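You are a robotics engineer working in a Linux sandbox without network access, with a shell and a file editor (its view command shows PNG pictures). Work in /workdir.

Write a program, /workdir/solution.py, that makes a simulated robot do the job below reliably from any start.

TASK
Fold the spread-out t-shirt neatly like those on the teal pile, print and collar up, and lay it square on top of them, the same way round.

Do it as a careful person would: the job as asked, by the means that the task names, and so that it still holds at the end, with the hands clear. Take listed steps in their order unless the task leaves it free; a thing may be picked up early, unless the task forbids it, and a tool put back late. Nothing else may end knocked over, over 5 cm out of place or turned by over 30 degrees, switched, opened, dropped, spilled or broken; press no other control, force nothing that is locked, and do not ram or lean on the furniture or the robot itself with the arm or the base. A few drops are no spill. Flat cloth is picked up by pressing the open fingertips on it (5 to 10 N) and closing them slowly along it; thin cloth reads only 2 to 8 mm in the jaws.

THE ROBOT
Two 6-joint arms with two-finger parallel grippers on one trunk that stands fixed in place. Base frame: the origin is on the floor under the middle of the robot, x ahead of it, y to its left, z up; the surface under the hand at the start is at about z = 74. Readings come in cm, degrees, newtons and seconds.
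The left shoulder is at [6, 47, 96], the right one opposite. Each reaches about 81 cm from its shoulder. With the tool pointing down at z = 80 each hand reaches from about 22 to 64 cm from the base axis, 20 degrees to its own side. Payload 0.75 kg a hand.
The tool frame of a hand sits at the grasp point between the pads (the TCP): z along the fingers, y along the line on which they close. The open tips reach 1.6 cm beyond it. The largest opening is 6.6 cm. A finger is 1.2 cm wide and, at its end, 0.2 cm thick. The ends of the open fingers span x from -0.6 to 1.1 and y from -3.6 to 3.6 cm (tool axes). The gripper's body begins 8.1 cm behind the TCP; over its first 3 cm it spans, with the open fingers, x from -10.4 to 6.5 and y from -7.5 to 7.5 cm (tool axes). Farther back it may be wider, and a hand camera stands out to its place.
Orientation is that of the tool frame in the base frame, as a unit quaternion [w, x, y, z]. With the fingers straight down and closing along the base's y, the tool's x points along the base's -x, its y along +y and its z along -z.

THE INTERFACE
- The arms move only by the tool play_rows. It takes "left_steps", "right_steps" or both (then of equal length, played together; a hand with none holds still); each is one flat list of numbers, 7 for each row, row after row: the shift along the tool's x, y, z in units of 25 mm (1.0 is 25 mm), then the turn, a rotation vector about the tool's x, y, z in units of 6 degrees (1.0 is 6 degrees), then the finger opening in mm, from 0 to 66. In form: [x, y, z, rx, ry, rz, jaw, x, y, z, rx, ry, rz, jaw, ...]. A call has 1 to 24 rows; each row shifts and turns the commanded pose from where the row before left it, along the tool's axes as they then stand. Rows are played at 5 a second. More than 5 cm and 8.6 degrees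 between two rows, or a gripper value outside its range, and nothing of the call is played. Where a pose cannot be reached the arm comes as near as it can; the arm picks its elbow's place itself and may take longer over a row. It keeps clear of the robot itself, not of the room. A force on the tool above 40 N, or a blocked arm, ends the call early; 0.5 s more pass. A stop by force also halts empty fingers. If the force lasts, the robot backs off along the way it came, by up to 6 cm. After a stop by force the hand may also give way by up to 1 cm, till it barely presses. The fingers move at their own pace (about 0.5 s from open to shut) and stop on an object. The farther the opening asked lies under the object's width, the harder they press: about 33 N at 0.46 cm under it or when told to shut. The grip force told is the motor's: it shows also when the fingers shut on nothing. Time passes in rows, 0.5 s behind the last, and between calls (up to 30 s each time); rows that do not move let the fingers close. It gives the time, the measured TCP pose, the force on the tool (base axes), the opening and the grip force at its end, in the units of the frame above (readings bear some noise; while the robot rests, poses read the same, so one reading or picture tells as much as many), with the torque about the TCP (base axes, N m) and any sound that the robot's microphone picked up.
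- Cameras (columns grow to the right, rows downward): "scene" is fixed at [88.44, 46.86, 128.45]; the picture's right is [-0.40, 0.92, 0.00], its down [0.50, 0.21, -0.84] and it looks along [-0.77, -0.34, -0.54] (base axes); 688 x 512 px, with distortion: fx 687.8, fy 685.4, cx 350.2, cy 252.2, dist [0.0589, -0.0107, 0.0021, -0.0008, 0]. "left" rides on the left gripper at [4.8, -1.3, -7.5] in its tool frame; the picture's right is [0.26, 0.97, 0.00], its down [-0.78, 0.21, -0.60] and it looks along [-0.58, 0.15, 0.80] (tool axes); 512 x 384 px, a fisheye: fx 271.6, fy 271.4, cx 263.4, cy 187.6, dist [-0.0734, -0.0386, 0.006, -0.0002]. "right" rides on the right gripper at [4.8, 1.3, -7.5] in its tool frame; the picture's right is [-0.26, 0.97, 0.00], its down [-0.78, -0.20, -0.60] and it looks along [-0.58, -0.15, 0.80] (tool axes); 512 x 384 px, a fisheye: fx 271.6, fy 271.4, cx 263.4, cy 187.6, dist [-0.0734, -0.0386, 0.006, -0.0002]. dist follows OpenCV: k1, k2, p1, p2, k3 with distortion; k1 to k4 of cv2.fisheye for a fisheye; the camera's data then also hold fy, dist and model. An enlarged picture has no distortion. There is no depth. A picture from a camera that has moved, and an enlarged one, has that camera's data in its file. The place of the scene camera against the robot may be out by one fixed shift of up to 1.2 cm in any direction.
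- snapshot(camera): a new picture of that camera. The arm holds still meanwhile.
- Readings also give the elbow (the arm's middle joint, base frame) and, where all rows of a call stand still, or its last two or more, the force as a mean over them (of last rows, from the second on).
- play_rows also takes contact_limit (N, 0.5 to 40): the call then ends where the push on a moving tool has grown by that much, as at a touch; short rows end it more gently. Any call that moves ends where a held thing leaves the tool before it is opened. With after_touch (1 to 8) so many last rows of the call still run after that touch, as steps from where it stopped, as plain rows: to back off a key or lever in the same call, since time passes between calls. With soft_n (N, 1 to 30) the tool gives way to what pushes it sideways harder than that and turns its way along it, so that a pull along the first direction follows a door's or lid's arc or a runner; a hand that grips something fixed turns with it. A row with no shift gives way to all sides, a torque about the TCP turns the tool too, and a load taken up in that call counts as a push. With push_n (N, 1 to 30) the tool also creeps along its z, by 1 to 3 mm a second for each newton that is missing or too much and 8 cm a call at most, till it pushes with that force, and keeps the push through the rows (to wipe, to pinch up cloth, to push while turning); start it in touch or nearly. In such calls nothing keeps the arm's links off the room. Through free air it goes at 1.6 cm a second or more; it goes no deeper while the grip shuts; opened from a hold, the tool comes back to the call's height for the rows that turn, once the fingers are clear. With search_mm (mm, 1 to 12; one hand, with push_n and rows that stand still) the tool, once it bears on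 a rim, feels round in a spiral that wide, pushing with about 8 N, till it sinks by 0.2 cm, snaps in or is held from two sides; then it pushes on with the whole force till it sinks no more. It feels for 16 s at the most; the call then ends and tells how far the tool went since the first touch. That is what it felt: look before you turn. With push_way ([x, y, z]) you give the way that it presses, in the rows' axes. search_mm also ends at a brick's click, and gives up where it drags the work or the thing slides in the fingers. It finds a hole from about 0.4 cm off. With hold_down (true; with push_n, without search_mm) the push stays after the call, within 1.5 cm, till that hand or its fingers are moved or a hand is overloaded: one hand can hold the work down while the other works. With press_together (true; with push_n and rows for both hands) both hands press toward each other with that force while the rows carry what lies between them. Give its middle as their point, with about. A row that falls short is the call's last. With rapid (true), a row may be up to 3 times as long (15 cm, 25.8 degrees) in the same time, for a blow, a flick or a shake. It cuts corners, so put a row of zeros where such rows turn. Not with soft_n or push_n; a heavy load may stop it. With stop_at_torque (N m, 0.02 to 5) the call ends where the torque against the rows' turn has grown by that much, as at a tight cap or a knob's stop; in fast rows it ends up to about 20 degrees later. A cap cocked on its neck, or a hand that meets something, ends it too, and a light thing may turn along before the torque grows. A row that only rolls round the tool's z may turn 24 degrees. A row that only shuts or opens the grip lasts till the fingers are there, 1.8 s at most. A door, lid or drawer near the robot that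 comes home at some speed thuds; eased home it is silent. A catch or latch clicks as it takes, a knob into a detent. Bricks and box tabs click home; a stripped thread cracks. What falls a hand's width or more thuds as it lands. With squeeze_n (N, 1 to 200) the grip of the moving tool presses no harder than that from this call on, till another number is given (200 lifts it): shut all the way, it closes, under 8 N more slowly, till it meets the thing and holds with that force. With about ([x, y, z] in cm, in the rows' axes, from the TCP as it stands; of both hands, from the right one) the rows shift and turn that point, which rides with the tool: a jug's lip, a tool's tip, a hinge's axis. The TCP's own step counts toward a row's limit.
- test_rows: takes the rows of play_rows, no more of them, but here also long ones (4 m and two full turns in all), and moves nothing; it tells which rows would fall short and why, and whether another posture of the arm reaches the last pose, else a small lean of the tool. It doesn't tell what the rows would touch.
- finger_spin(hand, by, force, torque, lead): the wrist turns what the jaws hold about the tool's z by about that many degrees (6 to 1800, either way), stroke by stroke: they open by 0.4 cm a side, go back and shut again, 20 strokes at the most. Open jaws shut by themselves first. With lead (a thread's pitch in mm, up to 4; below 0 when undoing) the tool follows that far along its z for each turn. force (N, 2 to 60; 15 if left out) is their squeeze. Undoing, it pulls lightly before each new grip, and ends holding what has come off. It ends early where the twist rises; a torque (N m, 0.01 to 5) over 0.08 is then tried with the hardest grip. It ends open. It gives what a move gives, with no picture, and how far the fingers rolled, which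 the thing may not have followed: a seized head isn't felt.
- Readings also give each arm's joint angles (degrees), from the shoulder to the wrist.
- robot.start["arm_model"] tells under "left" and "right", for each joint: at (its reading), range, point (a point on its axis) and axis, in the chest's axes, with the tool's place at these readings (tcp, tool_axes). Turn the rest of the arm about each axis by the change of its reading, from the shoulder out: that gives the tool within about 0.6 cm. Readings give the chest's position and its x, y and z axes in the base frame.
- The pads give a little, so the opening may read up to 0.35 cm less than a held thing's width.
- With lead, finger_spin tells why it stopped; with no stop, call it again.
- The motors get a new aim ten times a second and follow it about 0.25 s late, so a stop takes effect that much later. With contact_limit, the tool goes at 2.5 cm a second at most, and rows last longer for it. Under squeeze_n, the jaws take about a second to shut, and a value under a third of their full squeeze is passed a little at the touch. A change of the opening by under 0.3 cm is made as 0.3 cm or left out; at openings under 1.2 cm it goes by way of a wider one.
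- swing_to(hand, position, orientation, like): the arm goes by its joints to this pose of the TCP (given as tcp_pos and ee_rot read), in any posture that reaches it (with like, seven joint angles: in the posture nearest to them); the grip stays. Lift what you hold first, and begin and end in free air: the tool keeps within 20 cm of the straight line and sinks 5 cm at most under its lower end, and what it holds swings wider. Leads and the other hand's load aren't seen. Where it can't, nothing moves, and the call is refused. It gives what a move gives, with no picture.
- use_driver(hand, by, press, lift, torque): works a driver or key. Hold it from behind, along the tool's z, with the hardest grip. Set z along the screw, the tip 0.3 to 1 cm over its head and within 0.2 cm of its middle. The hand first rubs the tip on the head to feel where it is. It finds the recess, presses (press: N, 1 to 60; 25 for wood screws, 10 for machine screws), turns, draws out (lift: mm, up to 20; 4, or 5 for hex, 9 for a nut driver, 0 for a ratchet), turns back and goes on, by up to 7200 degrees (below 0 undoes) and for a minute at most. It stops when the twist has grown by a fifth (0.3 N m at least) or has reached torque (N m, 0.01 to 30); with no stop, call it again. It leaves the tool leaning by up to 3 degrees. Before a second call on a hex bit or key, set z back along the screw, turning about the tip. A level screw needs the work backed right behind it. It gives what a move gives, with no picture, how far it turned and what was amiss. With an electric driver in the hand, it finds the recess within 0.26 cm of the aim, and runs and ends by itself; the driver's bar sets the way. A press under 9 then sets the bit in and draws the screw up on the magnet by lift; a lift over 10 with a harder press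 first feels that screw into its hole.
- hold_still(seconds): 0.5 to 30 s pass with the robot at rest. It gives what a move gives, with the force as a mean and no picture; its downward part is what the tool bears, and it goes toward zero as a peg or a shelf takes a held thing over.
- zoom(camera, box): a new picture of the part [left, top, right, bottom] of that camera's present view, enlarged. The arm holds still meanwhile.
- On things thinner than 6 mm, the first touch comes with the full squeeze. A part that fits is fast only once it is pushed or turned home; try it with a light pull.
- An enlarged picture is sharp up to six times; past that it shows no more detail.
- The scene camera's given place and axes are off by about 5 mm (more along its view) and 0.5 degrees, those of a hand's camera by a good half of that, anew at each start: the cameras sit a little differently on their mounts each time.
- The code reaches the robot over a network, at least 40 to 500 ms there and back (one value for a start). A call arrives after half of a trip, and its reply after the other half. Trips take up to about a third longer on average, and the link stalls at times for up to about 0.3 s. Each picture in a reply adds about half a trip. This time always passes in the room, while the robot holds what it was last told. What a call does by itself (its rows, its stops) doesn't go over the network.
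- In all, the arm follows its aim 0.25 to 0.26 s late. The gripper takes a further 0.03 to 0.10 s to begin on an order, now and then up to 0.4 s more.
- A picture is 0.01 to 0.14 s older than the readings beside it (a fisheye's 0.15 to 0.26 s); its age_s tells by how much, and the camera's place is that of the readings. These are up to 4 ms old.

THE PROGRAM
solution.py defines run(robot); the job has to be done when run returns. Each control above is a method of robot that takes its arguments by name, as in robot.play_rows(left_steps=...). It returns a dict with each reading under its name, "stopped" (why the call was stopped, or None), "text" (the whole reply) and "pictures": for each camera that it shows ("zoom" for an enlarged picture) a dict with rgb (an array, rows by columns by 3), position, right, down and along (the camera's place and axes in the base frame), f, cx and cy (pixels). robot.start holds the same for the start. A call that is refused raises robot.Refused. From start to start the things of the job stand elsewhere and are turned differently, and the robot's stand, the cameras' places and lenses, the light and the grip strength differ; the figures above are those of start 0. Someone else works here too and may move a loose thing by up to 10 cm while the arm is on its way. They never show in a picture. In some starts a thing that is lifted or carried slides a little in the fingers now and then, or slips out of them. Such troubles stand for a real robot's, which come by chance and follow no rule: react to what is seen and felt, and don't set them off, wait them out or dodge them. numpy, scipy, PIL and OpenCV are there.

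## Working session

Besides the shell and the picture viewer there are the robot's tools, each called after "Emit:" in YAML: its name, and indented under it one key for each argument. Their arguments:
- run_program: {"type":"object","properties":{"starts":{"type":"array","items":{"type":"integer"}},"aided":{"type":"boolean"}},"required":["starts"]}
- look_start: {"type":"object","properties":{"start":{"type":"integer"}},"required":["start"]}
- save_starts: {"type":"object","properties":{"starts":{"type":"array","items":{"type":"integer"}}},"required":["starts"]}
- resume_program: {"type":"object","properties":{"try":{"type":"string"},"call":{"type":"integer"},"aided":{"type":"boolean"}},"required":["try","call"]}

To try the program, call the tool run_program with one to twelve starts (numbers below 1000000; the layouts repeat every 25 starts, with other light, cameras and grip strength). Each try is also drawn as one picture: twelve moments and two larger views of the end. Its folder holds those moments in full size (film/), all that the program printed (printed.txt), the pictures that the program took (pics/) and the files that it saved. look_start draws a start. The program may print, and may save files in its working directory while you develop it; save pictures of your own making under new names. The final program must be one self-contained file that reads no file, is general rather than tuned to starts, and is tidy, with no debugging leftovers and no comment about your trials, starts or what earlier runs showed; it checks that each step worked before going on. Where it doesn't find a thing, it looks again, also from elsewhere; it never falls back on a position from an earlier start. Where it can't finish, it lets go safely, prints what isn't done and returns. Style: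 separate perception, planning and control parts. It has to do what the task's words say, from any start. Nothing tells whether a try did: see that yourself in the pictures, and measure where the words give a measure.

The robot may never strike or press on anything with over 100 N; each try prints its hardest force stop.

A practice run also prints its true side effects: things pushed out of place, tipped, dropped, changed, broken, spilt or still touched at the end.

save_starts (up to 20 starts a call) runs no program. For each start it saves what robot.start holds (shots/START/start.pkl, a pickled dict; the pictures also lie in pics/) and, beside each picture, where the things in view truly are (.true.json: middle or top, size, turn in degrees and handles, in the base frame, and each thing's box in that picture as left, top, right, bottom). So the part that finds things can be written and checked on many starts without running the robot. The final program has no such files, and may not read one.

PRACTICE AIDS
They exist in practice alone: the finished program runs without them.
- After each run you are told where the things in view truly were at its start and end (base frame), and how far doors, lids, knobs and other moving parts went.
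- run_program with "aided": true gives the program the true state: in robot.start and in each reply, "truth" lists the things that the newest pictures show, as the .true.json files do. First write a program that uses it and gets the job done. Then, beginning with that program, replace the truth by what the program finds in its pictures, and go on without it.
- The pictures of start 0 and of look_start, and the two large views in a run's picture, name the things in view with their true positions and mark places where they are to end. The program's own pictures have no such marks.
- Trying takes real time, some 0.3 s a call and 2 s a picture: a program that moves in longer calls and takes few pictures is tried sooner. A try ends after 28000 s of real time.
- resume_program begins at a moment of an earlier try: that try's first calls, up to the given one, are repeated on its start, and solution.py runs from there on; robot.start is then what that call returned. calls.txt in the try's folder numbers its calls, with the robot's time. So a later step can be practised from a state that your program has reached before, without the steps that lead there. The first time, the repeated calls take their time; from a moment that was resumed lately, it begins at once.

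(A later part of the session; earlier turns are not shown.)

```bash
cd /workdir && cat src/c_planning.py src/d_control.py
```

```text
# ---------------------------------------------------------------- planning

VIEWPOINTS = [{"left": ((42, 30, 98), 50), "right": ((40, -4, 98), -50)},
              {"left": ((45, 33, 106), -80), "right": ((40, -22, 106), 80)},
              {"left": ((28, 22, 110), 0), "right": ((30, -14, 110), 20)}]
NEAREST_X = 25.0  # nearer than this, a hand at the table meets the robot's own frame

# A station is a place for the shirt where both hands reach all that a fold needs. The shirt is slid there by
# two fingertips (holds, in its own axes), on a way that bulges round the pile.
Station = namedtuple("Station", "frame holds bulge")
SIDE_STATIONS = {LEFT: Station(Frame((39.5, -4), 62), {"left": (38, 12), "right": (7, -13)}, (0, 0)),
                 RIGHT: Station(Frame((30.5, -5.5), 84), {"left": (35, 5), "right": (3, 4)}, (0, 0))}
ACROSS_STATION = Station(Frame((69.5, 0), 180), {"left": (40.5, 0), "right": (12, 0.5)}, (5, 6))

# A grip is the pose in which open fingers press on the cloth, the hand's shift while they close and the least
# thickness that they have to get.
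Grip = namedtuple("Grip", "pose shift thickness", defaults=[0.08])


def reaching(hand, tip, yaw, jaw, depth=1.0):
    """Pose at a tip, with the fingers as nearly straight down as the reach allows."""
    return Pose(tip, lean(hand, tip, tool(yaw), depth=depth), jaw)


def view_poses(viewpoint):
    return {hand: reaching(hand, np.array(tip, float), yaw, OPEN) for hand, (tip, yaw) in viewpoint.items()}


def viewpoints_over(pile):
    """The right hand's camera above each long side of the pile in turn."""
    return [{"left": VIEWPOINTS[2]["left"], "right": (pile.middle + (0, -7 * side, 32), 80 * side)}
            for side in (LEFT, RIGHT)]


def raised(pose, height):
    return pose._replace(tip=pose.tip + height * UP)


def clear_of_pile(station, shirt, pile):
    """The station, moved to the left as far as it takes for the shirt to lie clear of the pile."""
    frame = station.frame
    while pile.distance(shirt.copy().place(frame).outline()).min() < 2.5:
        frame = Frame(frame.origin + (0, 0.5, 0), frame.yaw)
    return station._replace(frame=frame)


def fold_line(shirt, side, width):
    """Where to fold a side, by u. The second side makes up for some of what the first is off."""
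    def line(u):
        off = width / 2 - shirt.fold_line(-side, u) if shirt.is_folded(-side) else 0
        return width / 2 + np.clip(0.6 * off, -1, 1)
    return line


def plan_slide(shirt, station):
    """Fingertip paths that slide the shirt to a station and keep it taut between the hands."""
    start, goal = shirt.frame, station.frame
    bulge = at_height(station.bulge, 0) * min(abs(wrap(goal.yaw - start.yaw)) / 90, 1)

    def frame_at(share):
        frame = start.toward(goal, share, shirt.length / 2)
        return Frame(frame.origin + bulge * np.sin(np.pi * share), frame.yaw)

    def usable(hand, hold):
        tips = [frame_at(share)(*hold) for share in (0, 0.5, 1)]
        return all(tip[0] > NEAREST_X + 1.5 and tilt(reaching(hand, tip, 0, 0).rot) < 30 for tip in tips)

    inside = start.local(Sight.GRID[shirt.distance(Sight.GRID) < -2.8])
    holds = {}
    for hand, wanted in station.holds.items():
        nearest = inside[np.argsort(np.linalg.norm(inside - np.multiply(wanted, shirt.size), axis=1))]
        holds[hand] = next((hold for hold in nearest if usable(hand, hold)), None)
    if any(hold is None for hold in holds.values()) or np.linalg.norm(holds["left"] - holds["right"]) < 20:
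        raise Unfinished("the shirt lies where the hands cannot slide it")

    way = max(np.linalg.norm(goal(*hold) - start(*hold)) for hold in holds.values())
    frames = [frame_at(share) for share in np.linspace(0, 1, int(way / 1.6) + 3)]
    halfway, paths = frame_at(0.5), {}
    for hand, hold in holds.items():
        stretch = 0.5 * unit(hold - np.mean(list(holds.values()), 0))
        yaw = bearing(hand, halfway(*hold)) - halfway.yaw
        paths[hand] = [reaching(hand, frame(*(hold + stretch * min(i / 3, 1)), shirt.top), frame.yaw + yaw, 0, depth=3)
                       for i, frame in enumerate(frames)]
    return paths


class SideFold:
    """One side is taken at hem and sleeve, carried over in an arc and stroked flat."""

    JAW, STROKE_JAW = 40, 25
    EDGE = {"left": (32.3, 25.0), "right": (2.2, 16.65)}
    # Cloth in the fingers and in the bend of the fold, and the way that the body is drawn along.
    TAKE_UP = {LEFT: {"left": 8.8, "right": 6.8}, RIGHT: {"left": 9.8, "right": 5.4}}
    STROKE = {"left": 6.0, "right": 3.8}

    def __init__(self, shirt, side, line, edges):
        frame, self.inward = shirt.frame, -side * shirt.frame.v
        self.yaw, self.grips, self.ends = frame.yaw, {}, {}
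        self.height = (shirt.top if shirt.is_folded(-side) else TABLE + 0.6) + 1.7
        for hand, (u, v) in edges.items():
            tip, rot = frame(u, side * (v - 1), TABLE + Garment.THIN), tool(frame.yaw)
            pose = Pose(tip, lean(hand, tip, rot, axis=rot[:, 1], depth=2), self.JAW)
            self.grips[hand] = Grip(pose, self.inward * 0.9)
            self.ends[hand] = frame(u, side * min(2 * line(u) - v + self.TAKE_UP[side][hand], v - 2), self.height)

    def within_reach(self):
        grips = [grip.pose for grip in self.grips.values()]
        strokes = [path[-1] for path in self.release().values()]
        return (all(tilt(pose.rot) < 20 for pose in grips) and all(tilt(pose.rot) < 30 for pose in strokes)
                and all(pose.tip[0] > NEAREST_X - 1.5 for pose in grips + strokes))

    def carry(self, tips):
        paths = {}
        for hand, start in tips.items():
            end = self.ends[hand] + 1.3 * UP
            rise = 0.4 * np.linalg.norm(end - start)
            paths[hand] = [reaching(hand, start + (end - start) * (1 - np.cos(angle)) / 2 + rise * np.sin(angle) * UP,
                                    self.yaw, 0) for angle in np.linspace(0, np.pi, 13)[1:]]
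        return paths

    def release(self):
        return {hand: [reaching(hand, end + self.inward * way, self.yaw, jaw)
                       for way, jaw in stroke(self.STROKE[hand], self.STROKE_JAW)]
                for hand, end in self.ends.items()}


def stroke(length, jaw):
    """Way and jaw opening, step by step, of letting go and stroking on."""
    return [(0, 0), (0.25, jaw)] + [(0.25 + length * share, jaw) for share in (0.15, 0.4, 0.7, 1)]


def side_by_side(frame, places, jaws=0, half_span=7.2, splay=70, pitch=0):
    """Paths of both hands, leaning apart, through places (u, z) on the axis of a frame that points ahead."""
    paths = {}
    for hand, side in zip(HANDS, (LEFT, RIGHT)):
        rot = turn(pitch * frame.v - 10 * side * frame.u) @ tool(frame.yaw + side * splay)
        tips = [frame(u, side * half_span, z) for u, z in places]
        paths[hand] = [Pose(tip, lean(hand, tip, rot, depth=1.5), jaw)
                       for tip, jaw in zip(tips, np.broadcast_to(jaws, len(tips)))]
    return paths


def joined(*parts):
    return {hand: [pose for part in parts for pose in part[hand]] for hand in parts[0]}


class FoldAcross:
    """The strip is lifted by its shoulders, which draws the hem nearer, and the collar is laid over the hem."""

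    JAW, SPLAY, LIFT, ROLL = 40, 50, 21.5, 13
    INSET = 2.4, 0.85  # from the collar's end and from the side
    GATHER = 0.3  # way of each hand toward the middle as it closes
    STROKE = 6.0
    BEND, BEYOND_GRIP = 4.6, 6.4  # cloth in the bend of the fold, and from where the hands let go to the collar's end

    def __init__(self, strip, length):
        box, self.strip_length, _ = strip.box()
        self.frame, self.length = Frame(box(self.strip_length, 0), box.yaw + 180), length
        half_span = np.mean([strip.fold_line(side, strip.length) for side in (LEFT, RIGHT)]) - self.INSET[1]
        poses = side_by_side(self.frame, [(self.INSET[0], TABLE + 0.5)], self.JAW, half_span, self.SPLAY)
        self.grips = {hand: Grip(poses[hand][0], 0.9 * heading(self.frame.yaw + side * (self.SPLAY - 90)))
                      for hand, side in zip(HANDS, (LEFT, RIGHT))}
        self.half_span = half_span - self.GATHER

    def within_reach(self):
        return all(NEAREST_X + 0.5 < grip.pose.tip[0] < NEAREST_X + 5.5 and abs(grip.pose.tip[1]) < 14
                   for grip in self.grips.values()) and abs(wrap(self.frame.yaw)) < 8

    def paths(self, frame, places, jaws=0):
        return side_by_side(frame, places, jaws, self.half_span, self.SPLAY)

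    def lift(self):
        return self.paths(self.frame, [(self.INSET[0] + 0.7 + np.sin(np.pi * share), TABLE + 1 + self.LIFT * share)
                                       for share in np.linspace(0, 1, 8)[1:]])

    def drawn(self, strip):
        """The strip's outline, moved as far as lifting it draws the hem."""
        return strip.copy().place(Frame(strip.frame(0.62 * self.LIFT, 0), strip.frame.yaw))

    def spine(self, drawn):
        """Frame in the middle of the fold that gives the upper half its length, with the hem lying as it does."""
        hem = drawn.box()[0].origin
        yaw = yaw_of(hem - self.frame(self.INSET[0], 0, 0))
        return Frame(hem - (self.strip_length - self.length - self.BEND) * heading(yaw), yaw)

    def carry(self, spine):
        """The collar is let down again and rolled over low, since the sleeves would swing open if they hung free.

        The lean of the stroke is taken early, so that the arms lag in the same way all along.
        """
        start, end = spine.local(self.frame(self.INSET[0] + 0.7, 0))[0], self.length - self.BEYOND_GRIP
        low = TABLE + self.ROLL
        down = self.paths(spine, [(start, low + 4), (start + 1, low + 1), (start + 4, low), (start + 9, low)])
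        over = self.paths(spine, [(4, low + 1), (9, low), (end - 2, TABLE + 9), (end, TABLE + 4.5)])
        return joined(down, self.steady(over, spine))

    def release(self, spine):
        return self.steady(self.stroke(spine), spine)

    def stroke(self, spine):
        ways, jaws = zip(*stroke(self.STROKE, 25))
        return self.paths(spine, [(self.length - self.BEYOND_GRIP + way, TABLE + 3.5) for way in ways], jaws)

    def steady(self, paths, spine):
        last = self.stroke(spine)
        return {hand: [pose._replace(rot=last[hand][-1].rot) for pose in path] for hand, path in paths.items()}


class Transfer:
    """The folded shirt is taken at the corners of its fold and drawn onto the pile from behind.

    Only the fold is lifted, since the sides would spring open if the shirt hung.
    """

    JAW, INSET, HALF_SPAN = 55, 1.2, 7.2
    OVERHANG = 2.6  # of the fold, behind the fingertips
    HEIGHT = 7.5  # over the pile, at which the fold passes clear of its edge
    REACH = 74  # of the left hand at that height
    PITCH = 10  # at the end, to keep the fingers off the robot's frame

    def __init__(self, parcel, pile):
        self.frame, self.length, self.width = parcel.box()
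        poses = side_by_side(self.frame, [(self.INSET, TABLE + 1.3)], self.JAW, self.HALF_SPAN)
        self.grips = {hand: Grip(path[0], self.frame.u * 0.9, 0.4) for hand, path in poses.items()}
        box, length, _ = pile.box()
        start = (length - self.length) / 2
        start += max(NEAREST_X - 1.6 - box(start + self.OVERHANG, 0)[0], 0)
        self.target, self.top, self.behind = Frame(box(start, 0), box.yaw), pile.top, length - start + 1.5

    def offset(self, u):
        """How far to the left of its target the fold has to stay for the left hand to reach it."""
        along, across = self.target.local(SHOULDER["left"]) - (u, self.HALF_SPAN)
        return max(across - np.sqrt(max(self.REACH ** 2 - along ** 2, 0)), 0)

    def within_reach(self):
        return abs(wrap(self.target.yaw - self.frame.yaw)) < 45 and self.offset(self.OVERHANG) < 1.5

    def at(self, u, v, height, jaw=0):
        pitch = np.interp(u, (self.OVERHANG + 3, self.length / 2), (self.PITCH, 0))
        return side_by_side(Frame(self.target(0, v), self.target.yaw), [(u, self.top + height)], jaw,
                            self.HALF_SPAN, pitch=pitch)

    def round_the_corner(self):
        start = Frame(self.frame(self.INSET + 0.9, 0), self.frame.yaw)
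        beside = min(self.target.local(start.origin)[1], self.width + 2)
        corner = Frame(self.target(self.behind, beside), self.target.yaw)
        rising = [side_by_side(start.toward(corner, share), [(0, self.top + self.HEIGHT * share)], 0, self.HALF_SPAN)
                  for share in (0.4, 1)]
        return joined(*rising, self.at(self.behind, self.offset(self.behind), self.HEIGHT))

    def draw(self):
        """Legs over the pile's far edge to its axis and along that; the last ones are short, to come in square."""
        def place(u):
            height = np.interp(u, (self.OVERHANG + 1, self.length / 2), (3.2, self.HEIGHT))
            return self.at(u, max(self.offset(u), self.offset(self.behind) - 0.55 * (self.behind - u)), height)

        ends = [self.behind, self.length / 2, self.OVERHANG + 4, self.OVERHANG + 1, self.OVERHANG]
        return [joined(*map(place, np.linspace(first, last, int((first - last) / 2.2) + 3)[1:]))
                for first, last in zip(ends, ends[1:])]

    def release(self):
        return joined(*[self.at(self.OVERHANG, 0, 2.9, jaw) for jaw in (0, 28, 28, 28)])


# ---------------------------------------------------------------- control

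class Arms:
    """Moves the hands through true poses, and tells where they are and whether they hold cloth."""

    MAX_SHIFT, MAX_TURN = 4.9, 8.4
    CLOSING = (0, .13, .26, .39, .52, .65, 1, 1, 1)  # a small last step would be left out, and the grip be weak

    def __init__(self, robot, calibration):
        self.robot, self.calibration, self.reading = robot, calibration, robot.start
        self.trail = []
        self.aim = {hand: Pose(*self.read(hand), min(10 * self.reading[f"{hand}_opening"], OPEN)) for hand in HANDS}

    def read(self, hand):
        w, x, y, z = self.reading[f"{hand}_ee_rot"]
        rot = Rotation.from_quat([x, y, z, w]).as_matrix()
        return np.array(self.reading[f"{hand}_tcp_pos"]) + TCP_TO_TIP * rot[:, 2], rot

    def pose(self, hand):
        return Pose(*self.calibration.shifted(hand, *self.read(hand), 1), self.aim[hand].jaw)

    def tips(self):
        return {hand: self.pose(hand).tip for hand in HANDS}

    def holds(self, hand, thickness=0.08):
        return (self.aim[hand].jaw == 0 and self.reading[f"{hand}_opening"] > thickness
                and self.reading[f"{hand}_grasp_force"] > 0.7)

    def follow(self, paths, step=4.4, trim=(0, 0, 0), at_once=24, **options):
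        """Go through paths of equal length. `trim` is the share of the present lag to make up for, by axis."""
        poses = {}
        for hand, path in paths.items():
            lag = np.clip(self.aim[hand].tip - self.read(hand)[0], -2.5, 2.5) * trim
            poses[hand] = [self.aim[hand]]
            for pose in path:
                tip, rot = self.calibration.shifted(hand, pose.tip, pose.rot, -1)
                poses[hand].append(Pose(tip + lag, rot, pose.jaw))
        rows = []
        for legs in zip(*[zip(path, path[1:]) for path in poses.values()]):
            count = max(max(np.linalg.norm(b.tip - a.tip) / step, np.linalg.norm(turn_between(a.rot, b.rot)) / 7.5)
                        for a, b in legs)
            for share in np.linspace(0, 1, int(count) + 2)[1:]:
                rows.append({hand: self._between(hand, a, b, share) for hand, (a, b) in zip(poses, legs)})
        return self._play(rows, at_once, options)

    @staticmethod
    def _between(hand, first, second, share):
        tip = first.tip + share * (second.tip - first.tip)
        rot = first.rot @ turn(share * turn_between(first.rot, second.rot))
        return Pose(tip, lean(hand, tip, rot), first.jaw + share * (second.jaw - first.jaw))

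    def _step(self, hand, pose):
        """The seven numbers that take a hand's aim toward a pose."""
        aim = self.aim[hand]
        twist = turn_between(aim.rot, pose.rot)
        twist *= min(1, self.MAX_TURN / max(np.linalg.norm(twist), 1e-9))
        rot = aim.rot @ turn(twist)
        swing = TCP_TO_TIP * (rot[:, 2] - aim.rot[:, 2])
        shift = pose.tip - aim.tip - swing
        shift *= min(1, self.MAX_SHIFT / max(np.linalg.norm(shift), 1e-9))
        self.aim[hand] = Pose(aim.tip + shift + swing, rot, float(np.clip(pose.jaw, 0, OPEN)))
        return [float(value) for value in (*aim.rot.T @ shift / 2.5, *twist / 6, self.aim[hand].jaw)]

    def _call(self, batch, options):
        """Play rows in one call. Returns how many of them were played, and why the call was stopped."""
        steps, aims = {f"{hand}_steps": [] for hand in batch[0]}, [dict(self.aim)]
        for row in batch:
            for hand, pose in row.items():
                steps[f"{hand}_steps"] += self._step(hand, pose)
            aims.append(dict(self.aim))
        try:
            self.reading = self.robot.play_rows(**steps, **options)
        except self.robot.Refused:
            self.reading = self.robot.hold_still(seconds=0.5)
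            gaps = [sum(np.linalg.norm(aim[hand].tip - self.read(hand)[0]) for hand in HANDS) for aim in aims]
            done = len(batch) if gaps[-1] < min(gaps) + 2 else int(np.argmin(gaps))
            self.aim = aims[done]
            return done, ""
        stopped = self.reading["stopped"] or ""
        early = re.search(r"(?:stopped in|the arm can:) row (\d+)", self.reading["text"])
        done = int(np.clip(int(early.group(1)), 1, len(batch))) if early else len(batch)
        if early or stopped or "push_n" in options:
            for hand, pose in batch[done - 1].items():
                self.aim[hand] = Pose(*self.read(hand), pose.jaw)
        return done, stopped

    def _play(self, rows, at_once, options):
        """Play rows, going on past those that fall short. False if a force, a loss or repeated stops ended it."""
        stops, pressing = 0, "push_n" in options
        while rows:
            done, stopped = self._call(rows[:at_once], options)
            stops += done < len(rows[:at_once])
            if (stopped and not (pressing and "left the tool" in stopped)) or stops > 8:
                return False
            last, rows = rows[max(done - 1, 0)], rows[done:]
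            if pressing and rows:
                sunk = {hand: self.aim[hand].tip[2] - pose.tip[2] for hand, pose in last.items()}
                rows = [{hand: raised(pose, sunk[hand]) for hand, pose in row.items()} for row in [last] * 2 + rows]
        return True

    def travel(self, goals):
        """Rise clear of the cloth, then go to poses in free air."""
        paths = {}
        for hand, goal in goals.items():
            here = self.pose(hand)
            clear = raised(here, float(np.clip(TABLE + 15 - here.tip[2], 0, 8)))
            paths[hand] = [clear, goal, goal]
        if not self.follow(paths):
            raise Unfinished("an arm was stopped on its way")

    def hover(self, poses):
        """Come to rest above poses, from the outside so that the hands keep apart while they turn."""
        above = {hand: raised(pose, 7) for hand, pose in poses.items()}
        outward = 4 * unit(above["left"].tip - above["right"].tip)
        self.travel({hand: pose._replace(tip=pose.tip + side * outward + 4 * UP)
                     for (hand, pose), side in zip(sorted(above.items()), (LEFT, RIGHT))})
        self.follow({hand: [pose, pose] for hand, pose in above.items()})

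    def press(self, paths, force, rest):
        """Set the fingertips on the first poses of paths, then go along them while pressing down."""
        self.follow({hand: [raised(path[0], 2), raised(path[0], 0.6)] for hand, path in paths.items()})
        return self.follow({hand: [raised(path[0], 0.2)] * rest + [raised(pose, 0.2) for pose in path[1:]]
                            for hand, path in paths.items()}, trim=(1, 1, 0.7), push_n=force)

    def pinch(self, grips):
        """Press the open fingers on the cloth, close them slowly and lift a little. Returns the hands that missed."""
        self.press({hand: [Pose(pose.tip + shift * share, pose.rot, pose.jaw * (1 - share)) for share in self.CLOSING]
                    for hand, (pose, shift, _) in grips.items()}, force=6, rest=6)
        self.follow({hand: [Pose(pose.tip + shift + 2 * UP, pose.rot, 0)] for hand, (pose, shift, _) in grips.items()})
        self.trail = [{hand: self.pose(hand) for hand in HANDS}]
        return [hand for hand, grip in grips.items() if not self.holds(hand, grip.thickness)]

    def carry(self, paths, **pace):
        """Go through paths with the cloth. If a hand loses it, take it back the way it came and let go."""
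        arrived = self.follow(paths, **pace)
        ahead = [dict(zip(paths, poses)) for poses in zip(*paths.values())]
        gone = np.argmin([np.linalg.norm(poses["left"].tip - self.pose("left").tip) for poses in ahead])
        self.trail += ahead[:gone + 1]
        if arrived and all(self.holds(hand) for hand in HANDS):
            return True
        self.follow({hand: [poses[hand] for poses in self.trail[::-1]] for hand in HANDS}, **pace)
        self.let_go()
        return False

    def let_go(self, hands=HANDS):
        """Lift the fingertips off, open them and rise."""
        poses = {hand: self.pose(hand) for hand in hands}
        self.follow({hand: [raised(pose, 1.5), raised(pose, 1.8)._replace(jaw=28), raised(pose, 7)._replace(jaw=28)]
                     for hand, pose in poses.items()})

    def views(self, cameras=CAMERAS, pictures=None):
        """New pictures, or given ones, of the robot as it stands."""
        return [View(camera, (pictures or self.robot.snapshot(camera=camera)["pictures"])[camera],
                     self.read(camera) if camera in HANDS else None) for camera in cameras]
```

```bash
cd /workdir && cat src/e_job.py src/z_debug.py; cat dev/pk.py; ls runs/029_start25 runs/029_start25/film
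```

```text
# ---------------------------------------------------------------- the job

class Job:
    TRIES = 3

    def __init__(self, robot):
        self.calibration = Calibration()
        self.arms = Arms(robot, self.calibration)
        self.start_pictures = robot.start["pictures"]
        self.shirt = self.pile = self.sight = None
        self.width = self.length = 0.0

    def look_from(self, viewpoints, cameras=CAMERAS):
        views = []
        for viewpoint in viewpoints:
            self.arms.travel(view_poses(viewpoint))
            views += self.arms.views(cameras)
        return views

    def well_seen(self):
        return min(self.sight.support(self.shirt, [self.pile]), self.sight.support(self.pile, [self.shirt])) > 0.6

    def survey(self):
        """Find shirt and pile, calibrate the robot on them and take the pile's measures."""
        views = self.arms.views(self.start_pictures, self.start_pictures)
        for _ in range(self.TRIES):
            self.sight = Sight(views + self.look_from(VIEWPOINTS), self.calibration)
            self.shirt = find_spread_shirt(self.sight)
            self.pile = find_pile(self.sight, self.shirt)
            self.sight.fit([self.shirt, self.pile], calibrate=True, scales=(1, .7, .5, .4, .3, .3, .3))
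            if self.well_seen():
                _, length, width = self.pile.box()
                self.length, self.width = length + 0.6, width - 1.1
                self.shirt.keep_shape(0)
                self.pile.keep_shape(0)
                return
            views = []
        raise Unfinished("no spread shirt and pile were found")

    def observe(self, *outcomes):
        """Find shirt and pile again, from more places if need be. The shirt is as before or like one of `outcomes`."""
        expected = [(shirt, self.pile) for shirt in (self.shirt, *outcomes)]
        for viewpoints in (VIEWPOINTS[1:], VIEWPOINTS):
            self.sight = Sight(self.look_from(viewpoints), self.calibration)
            found = [find_again(self.sight, *pair) for pair in expected]
            self.shirt, self.pile = max(found, key=lambda pair: self.sight.cover(pair[0]))
            if self.well_seen():
                return
        raise Unfinished("the shirt doesn't lie as it should")

    def approach(self, poses):
        """Hover over poses and check that the shirt still lies as it was seen; if not, look for it again."""
        self.arms.hover(poses)
        if Sight(self.arms.views(), self.calibration).agreement([self.shirt, self.pile]) > 0.6:
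            return True
        self.observe()
        return False

    def slide_to(self, station):
        station = clear_of_pile(station, self.shirt, self.pile)
        paths = plan_slide(self.shirt, station)
        if not self.approach({hand: path[0] for hand, path in paths.items()}):
            return
        self.arms.press(paths, force=3, rest=5)
        start, tips = self.shirt.frame, self.arms.tips()
        holds = {hand: start.local(path[0].tip) for hand, path in paths.items()}
        yaw = yaw_of(tips["left"] - tips["right"]) - yaw_of(holds["left"] - holds["right"])
        self.shirt.place(Frame(tips["right"] - Frame((0, 0), yaw)(*holds["right"]), yaw))
        self.observe()

    def grasp(self, grips):
        """Pinch the cloth with both hands, a little farther in for a hand that misses."""
        if not self.approach({hand: grip.pose for hand, grip in grips.items()}):
            return False
        missed = self.arms.pinch(grips)
        if missed:
            self.arms.let_go(missed)
            missed = self.arms.pinch({hand: Grip(pose._replace(tip=pose.tip + shift), shift)
                                      for hand, (pose, shift, _) in grips.items() if hand in missed})
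        if missed:
            self.arms.let_go()
            self.observe()
        return not missed

    def fold_side(self, side):
        for _ in range(2 * self.TRIES):
            line = fold_line(self.shirt, side, self.width)
            edges = {hand: (u, self.sight.edge(self.shirt.frame, u, side, v))
                     for hand, (u, v) in zip(SideFold.EDGE, np.array(list(SideFold.EDGE.values())) * self.shirt.size)}
            fold = SideFold(self.shirt, side, line, edges)
            if not fold.within_reach():
                self.slide_to(SIDE_STATIONS[side])
            elif self.grasp(fold.grips):
                if self.arms.carry(fold.carry(self.arms.tips())):
                    self.arms.follow(fold.release(), trim=(1, 1, 0.7))
                wanted = np.array([line(0), line(self.shirt.length)])
                self.observe(self.shirt.copy().expect(Garment.SIDE[side], wanted, 3).expect(Garment.HEIGHT, 1.2, 0))
                folds = [self.shirt.values[Garment.SIDE[one]] for one in (LEFT, RIGHT) if self.shirt.is_folded(one)]
                if self.shirt.is_folded(side) and np.max(np.sum(np.subtract(folds, self.width / 2), 0)) < 4.5:
                    return
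        raise Unfinished("the side of the shirt could not be folded")

    def fold_across(self):
        for _ in range(2 * self.TRIES):
            fold = FoldAcross(self.shirt, self.length)
            if not fold.within_reach():
                self.slide_to(ACROSS_STATION)
            elif self.grasp(fold.grips):
                spine = fold.spine(fold.drawn(self.shirt))
                if self.arms.carry(fold.lift(), step=3.5):
                    spine = fold.spine(find_hem(Sight(self.arms.views(), self.calibration), fold.drawn(self.shirt)))
                    if self.arms.carry(fold.carry(spine), step=3.5):
                        self.arms.follow(fold.release(spine), trim=(1, 1, 1))
                parcel = folded(self.shirt.size, self.width, self.length, 2.2)
                self.observe(parcel.place(Frame(spine(-parcel.start, 0), spine.yaw)))
                if self.shirt.start > 0:
                    return
        raise Unfinished("the shirt could not be folded in half")

    def take_up(self):
        """Take the folded shirt by its fold and bring that behind the pile. Returns the rest of the way."""
        for _ in range(2 * self.TRIES):
            transfer = Transfer(self.shirt, self.pile)
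            if not transfer.within_reach():
                raise Unfinished("the pile lies where both hands cannot bring the shirt onto it")
            legs, release = transfer.draw(), transfer.release()
            if self.grasp(transfer.grips):
                if self.arms.carry(transfer.round_the_corner(), step=2.5, at_once=8):
                    return legs, release
                self.observe()
        raise Unfinished("the folded shirt could not be taken up")

    def lay_on_pile(self):
        legs, release = self.take_up()
        for leg in legs:
            self.arms.follow(leg, step=2.5, trim=(1, 1, 0.7), at_once=8)
            if not all(self.arms.holds(hand) for hand in HANDS):
                raise Unfinished("the shirt slipped from a hand over the pile")
        self.arms.follow(release, trim=(1, 1, 0.7))
        self.arms.follow({hand: [raised(path[-1], 8)] for hand, path in release.items()})
        self.check_stack()

    def check_stack(self):
        """The shirt has to cover the pile as the topmost one did, print up, with nothing hanging over."""
        wanted_area, wanted_middle = self.sight.print_on(self.pile)
        self.sight = Sight(self.look_from(viewpoints_over(self.pile), ["right"]), self.calibration)
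        overhang, area, middle = measure_stack(self.sight, self.pile)
        if self.sight.cover(self.shirt) > 0 or area < 0.6 * wanted_area:
            raise Unfinished("the shirt doesn't lie print up on the pile")
        off = max(overhang, np.linalg.norm((middle - wanted_middle)[:2]))
        if off > 2.5:
            raise Unfinished(f"the shirt lies on the pile, but {off:.1f} cm off it")


def run(robot):
    job = Job(robot)
    steps = [("find the shirt and the pile", job.survey),
             ("fold the left side", lambda: job.fold_side(LEFT)),
             ("fold the right side", lambda: job.fold_side(RIGHT)),
             ("fold the shirt in half", job.fold_across),
             ("lay it on the pile", job.lay_on_pile)]
    for number, (_, step) in enumerate(steps):
        try:
            step()
        except (Unfinished, robot.Refused) as reason:
            print(f"Stopped: {reason}. Not done: {', '.join(name for name, _ in steps[number:])}.")
            job.arms.let_go()
            return
    print("The shirt is folded and lies on the pile.")


# ================================================================ DEBUG
import pickle as _pk, time as _tm, builtins as _bi, traceback as _tb
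_LOG = []
_T0 = _tm.time()
_REC = {'shots': [], 'states': []}
np.set_printoptions(linewidth=200, suppress=True)
def log(*a):
    if not _LOG: _LOG.append(open('log.txt', 'w'))
    _bi.print(*a, file=_LOG[0], flush=True)
def _things(r):
    t = r.get('truth') or []
    return t['things'] if isinstance(t, dict) else t
class _Proxy:
    def __init__(s, robot):
        s.r = robot; s.start = robot.start; s.Refused = robot.Refused; s.n = 0; s.job = None; s.truth = {}; s.note(robot.start)
    def note(s, r):
        for t in _things(r):
            if 'own_corners' in t: s.truth['shirt'] = t
            elif 'size' in t: s.truth['pile%d' % (t['centre'][2] > 76)] = t
    def snapshot(s, camera):
        r = s.r.snapshot(camera=camera); s.n += 1; s.note(r)
        p = dict(r['pictures'][camera]); p['rgb'] = cv2.imencode('.jpg', p['rgb'], [cv2.IMWRITE_JPEG_QUALITY, 97, cv2.IMWRITE_JPEG_SAMPLING_FACTOR, cv2.IMWRITE_JPEG_SAMPLING_FACTOR_444])[1]
        _REC['shots'].append((s.n, camera, p, s.job.arms.read(camera) if camera in HANDS else None, dict(s.truth)))
        return r
    def hold_still(s, **k):
        log('    >> HOLD STILL after refusal'); return s.r.hold_still(**k)
    def play_rows(s, **k):
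        import sys
        f = sys._getframe(1); names = []
        while f and len(names) < 6:
            if f.f_code.co_name not in ('_play', '_call', 'follow', 'wrapped', '<lambda>', '<listcomp>'): names.append(f.f_code.co_name)
            if f.f_code.co_name == 'run': break
            f = f.f_back
        r = s.r.play_rows(**k); s.n += 1; s.note(r); a = s.job.arms; a.reading = r
        o = f"[{s.n} t={r['time_s']:.1f} real={_tm.time()-_T0:.0f}] {'<'.join(names[:3])} rows={max(len(v) for kk, v in k.items() if 'steps' in kk)//7} {r['stopped'] or ''}"
        for h in HANDS:
            if h + '_steps' in k:
                p, R = a.read(h)
                o += f"\n    {h[0]} p={a.pose(h).tip.round(1)} dp={(p-a.aim[h].tip).round(1)} tilt={tilt(R):.0f} F={np.round(r.get(h+'_mean force', r[h+'_force']),0)} op={r[h+'_opening']} g={r[h+'_grasp_force']} q={[int(v) for v in r[h+'_joint angles']]}"
        for l in r['text'].split('\n'):
            if not l.startswith(('left_', 'right_', 'chest', 'time_s', 'left joints', 'right joints', 'stops so far')): o += '\n    >> ' + l[:220]
        log(o); return r
def _state(job, tag):
    px = job.arms.robot; g = job.shirt
    _REC['states'].append((tag, len(_REC['shots']), g.values.copy() if g else None, job.pile.values.copy() if job.pile else None, {k: v.copy() for k, v in job.calibration.values.items()}, dict(px.truth)))
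    if g is None or job.sight is None: return
    pts, miss = job.sight.border_of(g, [job.pile]); m = np.sort(miss) if len(miss) > 10 else np.zeros(11)
    log(f"STATE {tag} shots={len(_REC['shots'])} pose={g.values[:3].round(1)} size={g.size:.3f} h={g.values[4]:.1f} folds={g.values[5:].round(1)} sup={job.sight.support(g,[job.pile]):.2f}/{job.sight.support(job.pile,[g]):.2f} miss={m[5]:.1f}..{m[-6]:.1f} pile={job.pile.middle[:2].round(1)} {job.pile.box()[0].yaw:.1f}")
    T = px.truth.get('shirt')
    if g.start > 0:
        b, L, W = g.box(); log(f"   PARCEL at {b.origin[:2].round(1)} yaw {wrap(b.yaw):.1f} L={L:.1f} W={W:.1f} out={job.sight.protrusion(g, [job.pile]):.1f} print={job.sight.print_on(g)[0]:.0f}")
    if T and tag == 'final':
        P = px.truth['pile1']; F = Frame(P['centre'], P['yaw'] + 90); C = np.array(T['corners'])
        log('   ONPILE centre', F.local(T['centre']).round(1), 'corners', sorted(np.c_[F.local(C), C[:, 2]].round(1).tolist()), 'neck', F.local(T['neck']).round(1), 'top', T['top_z'], 'open', T['lies_open'], 'pile', P['centre'], P['yaw'])
    elif T: log('   TRUE', g.frame.local(np.array(T['own_corners'] + [T['neck']])).round(1).tolist(), 'top', T['top_z'])
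def _wrap(cls, name, after):
    f = getattr(cls, name)
    def wrapped(self, *a, **k):
        out = f(self, *a, **k); after(self, out, *a); return out
    setattr(cls, name, wrapped)
_wrap(Job, 'survey', lambda j, o: (_state(j, 'survey'), log('   target', round(j.width, 1), round(j.length, 1), 'top', round(j.pile.top, 1), {k: v.round(1).tolist() for k, v in j.calibration.values.items()})))
_wrap(Job, 'observe', lambda j, o, *a: _state(j, 'observe'))
_ms = measure_stack
def measure_stack(sight, pile):
    o = _ms(sight, pile); _state(_JOB[0], 'final'); log('   STACK out %.1f print %.0f' % o[:2], pile.box()[0].local(o[2]).round(1)); return o
_wrap(Sight, 'agreement', lambda s, o, g: log('   agreement %.2f' % o))
_wrap(Sight, 'edge', lambda s, o, f, u, side, e: log('   edge %.1f' % (o - e)))
_JOB = []
def _carry(f, o, spine):
    j = _JOB[0]; T = j.arms.robot.truth.get('shirt')
    _REC['states'].append(('lifted', len(_REC['shots']), j.shirt.values.copy(), j.pile.values.copy(), j.calibration.values, dict(j.arms.robot.truth)))
    log('   hem spine', spine.origin[:2].round(1), round(spine.yaw, 1), 'hem x', round(spine(f.strip_length - f.length - f.BEND, 0)[0], 1), 'TRUE', np.array(T['own_corners'][:2])[:, :2].tolist() if T else '')
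_wrap(FoldAcross, 'carry', _carry)
_init = Job.__init__
def _job_init(self, robot):
    robot.job = self; _JOB.append(self); _init(self, robot)
Job.__init__ = _job_init
_run = run
def run(robot):
    px = _Proxy(robot)
    try:
        _run(px)
    except Exception:
        log(_tb.format_exc()); raise
    finally:
        try: _state(px.job, 'end')
        except Exception: log(_tb.format_exc())
        _pk.dump((robot.start, _REC), open('rec.pkl', 'wb'))
"""pk.py run starts: strip, package and final pile, large"""
import sys
src=open('/workdir/dev/rv.py').read().split("if __name__")[0]; exec(src)
res=float(sys.argv[3]) if len(sys.argv)>3 else .1; rows=[]
for s in sys.argv[2].split(','):
    st,rec=load(sys.argv[1],s); S=rec['states']; tags=[x[0] for x in S]
    if 'final' not in tags: continue
    f=tags.index('final'); l=len(tags)-1-tags[::-1].index('lifted'); ims=[]
    for i in (l-1,l+1,f):
        tag,n,gv,pv,c,T=S[i]; g=garment(pv if i==f else gv); F=Frame(g.middle,g.frame.yaw); R=15
        if i==l-1: F=Frame(g.frame(32,0),g.frame.yaw)
        z=g.top-.3+(1.5 if i==f else 0)
        im=mosaic([view(x) for x in rec['shots'][n-6:n]],calib(c),F,(-R,R),(-R,R),z,res)
        for q in F.local(g.outline(1.5)): cv2.circle(im,(int((R-q[1])/res),int((R-q[0])/res)),1,(0,0,255),-1)
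        cv2.putText(im,f'{s}:{i} {tag}',(3,14),0,.5,(255,0,0),1); ims.append(im)
    rows.append(np.vstack(ims))
cv2.imwrite('/workdir/pics/s.png',np.hstack(rows))
runs/029_start25:
calls.txt
film
film.png
log.txt
pics
printed.txt
rec.pkl
solution.py

runs/029_start25/film:
00_0s.png
01_16s.png
02_36s.png
03_47s.png
04_66s.png
05_79s.png
06_102s.png
07_124s.png
08_151s.png
09_172s.png
10_192s.png
11_234s.png
```

```bash
cd /workdir && sed -i 's/rec\[.shots.\]\[n-6:n\]\]/rec["shots"][(n-2 if i==f else n-6):n]]/' dev/pk.py && python3 dev/pk.py 029 25,27,29,31,33,35 0.1 && cp pics/s.png pics/s_odd.png && python3 dev/pk.py 029 26,28,30,32,34,36 0.1 && cp pics/s.png pics/s_even.png; python3 dev/t12.py 029; python3 dev/t10.py 029 25,26,27,28,29,30,31,32,33,34,35,36
```

```text
029  25 folds [8.2 8.3 8.3 8.5] W 16.6 strip R v  6.5 z 76.3 L v -6.4| lifted R [ 4.6 -5.6 -6. ] L [ 3.2  5.8 -4.8] span 15.1 op 0.26 0.43| pack R [11.9 -3.2] L [14.7  5.6]
029  26 folds [8.4 8.6 7.9 7.6] W 16.3 strip R v  6.5 z 76.5 L v -6.4| lifted R [ 5.  -4.8 -5.7] L [ 3.2  5.7 -5.3] span 14.4 op 0.38 0.43| pack R [ 8.9 -1.1] L [13.6  6.1]
029  27 folds [7.9 7.8 9.  8.9] W 16.8 strip R v  5.4 z 76.1 L v -7.1| lifted R [  5.8  -2.4 -10.4] L [ 3.2  5.9 -7. ] span 14.9 op 0.19 0.41| pack R [7.6 0.9] L [12.9  6.4]
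029  28 folds [7.7 8.6 8.  7.9] W 16.1 strip R v  7.2 z 76.4 L v -6.6| lifted R [ 4.7 -6.7 -4.6] L [ 3.3  5.8 -5.2] span 14.6 op 0.35 0.42| pack R [11.4 -5. ] L [14.   6.2]
029  29 folds [8.1 7.7 9.3 9.5] W 17.3 strip R v  4.4 z 76.4 L v -7.0| lifted R [ 3.4 -3.5 -5.3] L [ 3.4  6.5 -5.6] span 15.2 op 0.35 0.4| pack R [14.  -2.1] L [13.9  6.4]
029  30 folds [7.4 8.1 9.2 8.7] W 16.7 strip R v  4.6 z 76.2 L v -6.7| lifted R [ 4.9 -4.7 -8.7] L [ 3.1  5.8 -6.7] span 15.0 op 0.23 0.39| pack R [ 6.6 -2.4] L [13.1  6.2]
029  31 folds [8.7 8.9 8.2 8.1] W 16.9 strip R v  5.3 z 76.2 L v -4.3| lifted R [ 3.8 -4.7 -5.3] L [ 2.9  4.8 -5.5] span 15.1 op 0.34 0.34| pack R [12.2 -2.4] L [13.3  4.6]
029  32 folds [7.3 7.3 9.3 9.5] W 16.7 strip R v  5.4 z 76.0 L v -6.4| lifted R [ 4.4 -4.2 -6. ] L [ 4.1  6.5 -4.3] span 15.1 op 0.3 0.55| pack R [11.8 -3.3] L [14.3  6. ]
029  33 folds [10.   8.6  7.8  7.5] W 16.9 strip R v  5.9 z 76.1 L v -2.6| lifted R [ 5.6 -5.1 -7. ] L [ 4.7  3.5 -5.5] span 14.4 op 0.29 0.34| pack R [11.  -3.4] L [13.8  4. ]
029  34 folds [9.4 8.4 8.2 8.5] W 17.3 strip R v  5.5 z 76.1 L v -6.2| lifted R [ 6.  -4.4 -6.3] L [ 4.2  5.3 -5.8] span 15.0 op 0.23 0.4| pack R [10.3 -2.5] L [14.5  5.3]
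029  35 folds [8.3 8.2 8.6 8. ] W 16.6 strip R v  6.1 z 76.0 L v -6.7| lifted R [ 5.8 -3.5 -9.5] L [ 3.1  6.2 -6.2] span 14.5 op 0.21 0.43| pack R [ 9.6 -0.8] L [13.9  5.6]
029  36 folds [9.8 8.6 7.4 8.4] W 17.1 strip R v  6.3 z 75.4 L v -2.7| lifted R [ 4.4 -5.4 -5.8] L [ 3.2  2.2 -6.7] span 15.2 op 0.28 0.35| pack R [10.3 -4.2] L [12.4  2.4]
25 table L 22.3 W 17.2 yaw -2.7 endskew -1.6: near u  -0.4 v -0.2 w 16.7 skew -3.1 | far u 21.7 v -0.2 w 17.0 | axis  0.1 neck [22.2 -0.2]
   pile est [ 0.3 -0.5] yaw 1.3          : near u -10.8 v -0.1 w 16.5 skew -1.0 | far u  9.9 v -0.9 w 18.2 | axis -2.2 neck [10.5 -0.5] hands [np.float64(2.4), np.float64(1.2), np.float64(1.2), np.float64(0.4), np.float64(2.4), np.float64(1.5)]
26 table L 21.6 W 16.9 yaw -5.2 endskew -1.0: near u  -0.0 v  0.5 w 16.6 skew -1.0 | far u 21.9 v -0.8 w 14.1 | axis -3.4 neck [21.7  1.1]
   pile est [-0.1 -1.1] yaw 0.8          : near u -10.4 v -0.2 w 16.3 skew  0.1 | far u  9.8 v -1.3 w 16.7 | axis -3.3 neck [10.5 -0.2] hands [np.float64(1.6), np.float64(1.6), np.float64(0.4), np.float64(0.8), np.float64(1.2), np.float64(0.4)]
27 table L 22.0 W 17.4 yaw  3.2 endskew  1.0: near u   0.0 v  0.1 w 16.3 skew -1.4 | far u 21.3 v  0.1 w 15.6 | axis -0.1 neck [21.6 -0.4]
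   pile est [ 0.2 -1.2] yaw 1.3          : near u -10.4 v -0.5 w 16.5 skew  0.4 | far u  9.6 v  0.2 w 17.9 | axis  1.9 neck [10.2 -0.4] hands [np.float64(3.2), np.float64(2.0), np.float64(1.2), np.float64(1.2), np.float64(2.4), np.float64(2.2)]
28 table L 21.5 W 16.5 yaw -3.9 endskew  0.2: near u  -0.1 v -0.2 w 16.6 skew  3.9 | far u 21.4 v  0.2 w 16.0 | axis  1.1 neck [21.   0.3]
   pile est [ 0.4 -0.8] yaw 0.9          : near u -10.0 v -0.5 w 16.6 skew -1.0 | far u 10.4 v -0.6 w 17.3 | axis -0.3 neck [10.7 -0.5] hands [np.float64(2.4), np.float64(1.5), np.float64(0.8), np.float64(0.4), np.float64(1.9), np.float64(0.7)]
29 table L 22.9 W 18.4 yaw -2.2 endskew -1.4: near u  -0.6 v  0.5 w 17.7 skew -2.3 | far u 21.6 v -0.4 w 16.6 | axis -2.1 neck [22.4 -0.9]
   pile est [ 0.4 -0.8] yaw 1.1          : near u -10.9 v -0.3 w 17.6 skew -1.0 | far u  9.4 v  0.2 w 19.5 | axis  1.4 neck [10.5 -1. ] hands [np.float64(4.0), np.float64(2.4), np.float64(1.2), np.float64(1.2), np.float64(1.1), np.float64(0.7)]
30 table L 21.8 W 17.0 yaw -2.4 endskew  0.1: near u  -1.1 v -0.6 w 16.7 skew  1.0 | far u 21.0 v -0.4 w 15.1 | axis  0.5 neck [21.  -0.1]
   pile est [ 0.7 -0.8] yaw 1.3          : near u -10.6 v -0.3 w 17.0 skew -3.4 | far u 10.0 v -1.0 w 16.9 | axis -2.0 neck [10.4 -1.3] hands [np.float64(2.0), np.float64(2.3), np.float64(-1.6), np.float64(-2.4), np.float64(2.4), np.float64(0.0)]
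31 table L 22.4 W 17.6 yaw -3.2 endskew  3.0: near u  -0.5 v -0.3 w 17.4 skew -0.4 | far u 21.4 v -0.1 w 17.0 | axis  0.4 neck [21.5  0.1]
   pile est [ 0.7 -0.5] yaw 1.4          : near u -10.8 v -0.7 w 17.5 skew  1.6 | far u  9.9 v  0.4 w 19.3 | axis  2.9 neck [10.4  0.4] hands [np.float64(3.9), np.float64(1.6), np.float64(2.0), np.float64(1.6), np.float64(1.6), np.float64(1.5)]
32 table L 22.0 W 17.6 yaw -1.9 endskew  0.8: near u  -0.1 v -0.4 w 17.6 skew  1.9 | far u 21.7 v -0.0 w 16.7 | axis  0.9 neck [21.9 -1. ]
   pile est [ 0.2 -1.1] yaw 1.8          : near u -11.0 v -0.6 w 17.1 skew  0.3 | far u  9.6 v -0.2 w 17.9 | axis  0.9 neck [10.2 -1.1] hands [np.float64(4.3), np.float64(1.9), np.float64(0.4), np.float64(2.0), np.float64(1.6), np.float64(1.5)]
33 table L 22.9 W 17.4 yaw -0.8 endskew  1.4: near u  -0.3 v -0.1 w 17.6 skew  0.5 | far u 22.3 v -0.3 w 15.8 | axis -0.4 neck [22.5  0.5]
   pile est [ 0.7 -0.9] yaw 1.6          : near u -10.8 v -0.1 w 17.4 skew  0.6 | far u 10.3 v  0.8 w 17.7 | axis  2.4 neck [10.8  1.3] hands [np.float64(2.0), np.float64(2.7), np.float64(1.2), np.float64(1.6), np.float64(2.3), np.float64(1.1)]
34 table L 22.9 W 18.3 yaw  0.0 endskew -1.6: near u  -0.2 v -0.0 w 17.6 skew -2.3 | far u 22.1 v -0.3 w 17.1 | axis -0.7 neck [22.9 -0. ]
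   pile est [-0.1 -1. ] yaw 1.0          : near u -10.2 v -0.4 w 18.4 skew -3.8 | far u  9.9 v -1.6 w 18.4 | axis -3.3 neck [11.1 -1.6] hands [np.float64(3.9), np.float64(2.0), np.float64(0.4), np.float64(-0.4), np.float64(3.1), np.float64(0.7)]
35 table L 21.7 W 17.1 yaw  2.1 endskew  0.2: near u   0.2 v -0.1 w 17.1 skew -0.1 | far u 21.5 v -0.8 w 16.4 | axis -2.0 neck [21.9 -1. ]
   pile est [-0.  -0.6] yaw 1.1          : near u -10.5 v  0.2 w 16.7 skew -3.7 | far u  9.1 v -1.1 w 18.4 | axis -3.8 neck [10.1 -1.8] hands [np.float64(2.8), np.float64(2.3), np.float64(0.0), np.float64(0.0), np.float64(1.6), np.float64(0.8)]
36 table L 22.3 W 17.9 yaw -11.6 endskew  1.6: near u  -0.9 v -0.9 w 17.4 skew  2.3 | far u 21.2 v -0.0 w 17.1 | axis  2.2 neck [21.3  0.2]
   pile est [ 0.6 -0.8] yaw 0.9          : near u -10.9 v -0.3 w 18.3 skew -1.9 | far u  9.9 v -0.7 w 17.7 | axis -1.3 neck [10.  -0.4] hands [np.float64(2.8), np.float64(2.0), np.float64(-2.8), np.float64(-3.2), np.float64(1.2), np.float64(0.7)]
```

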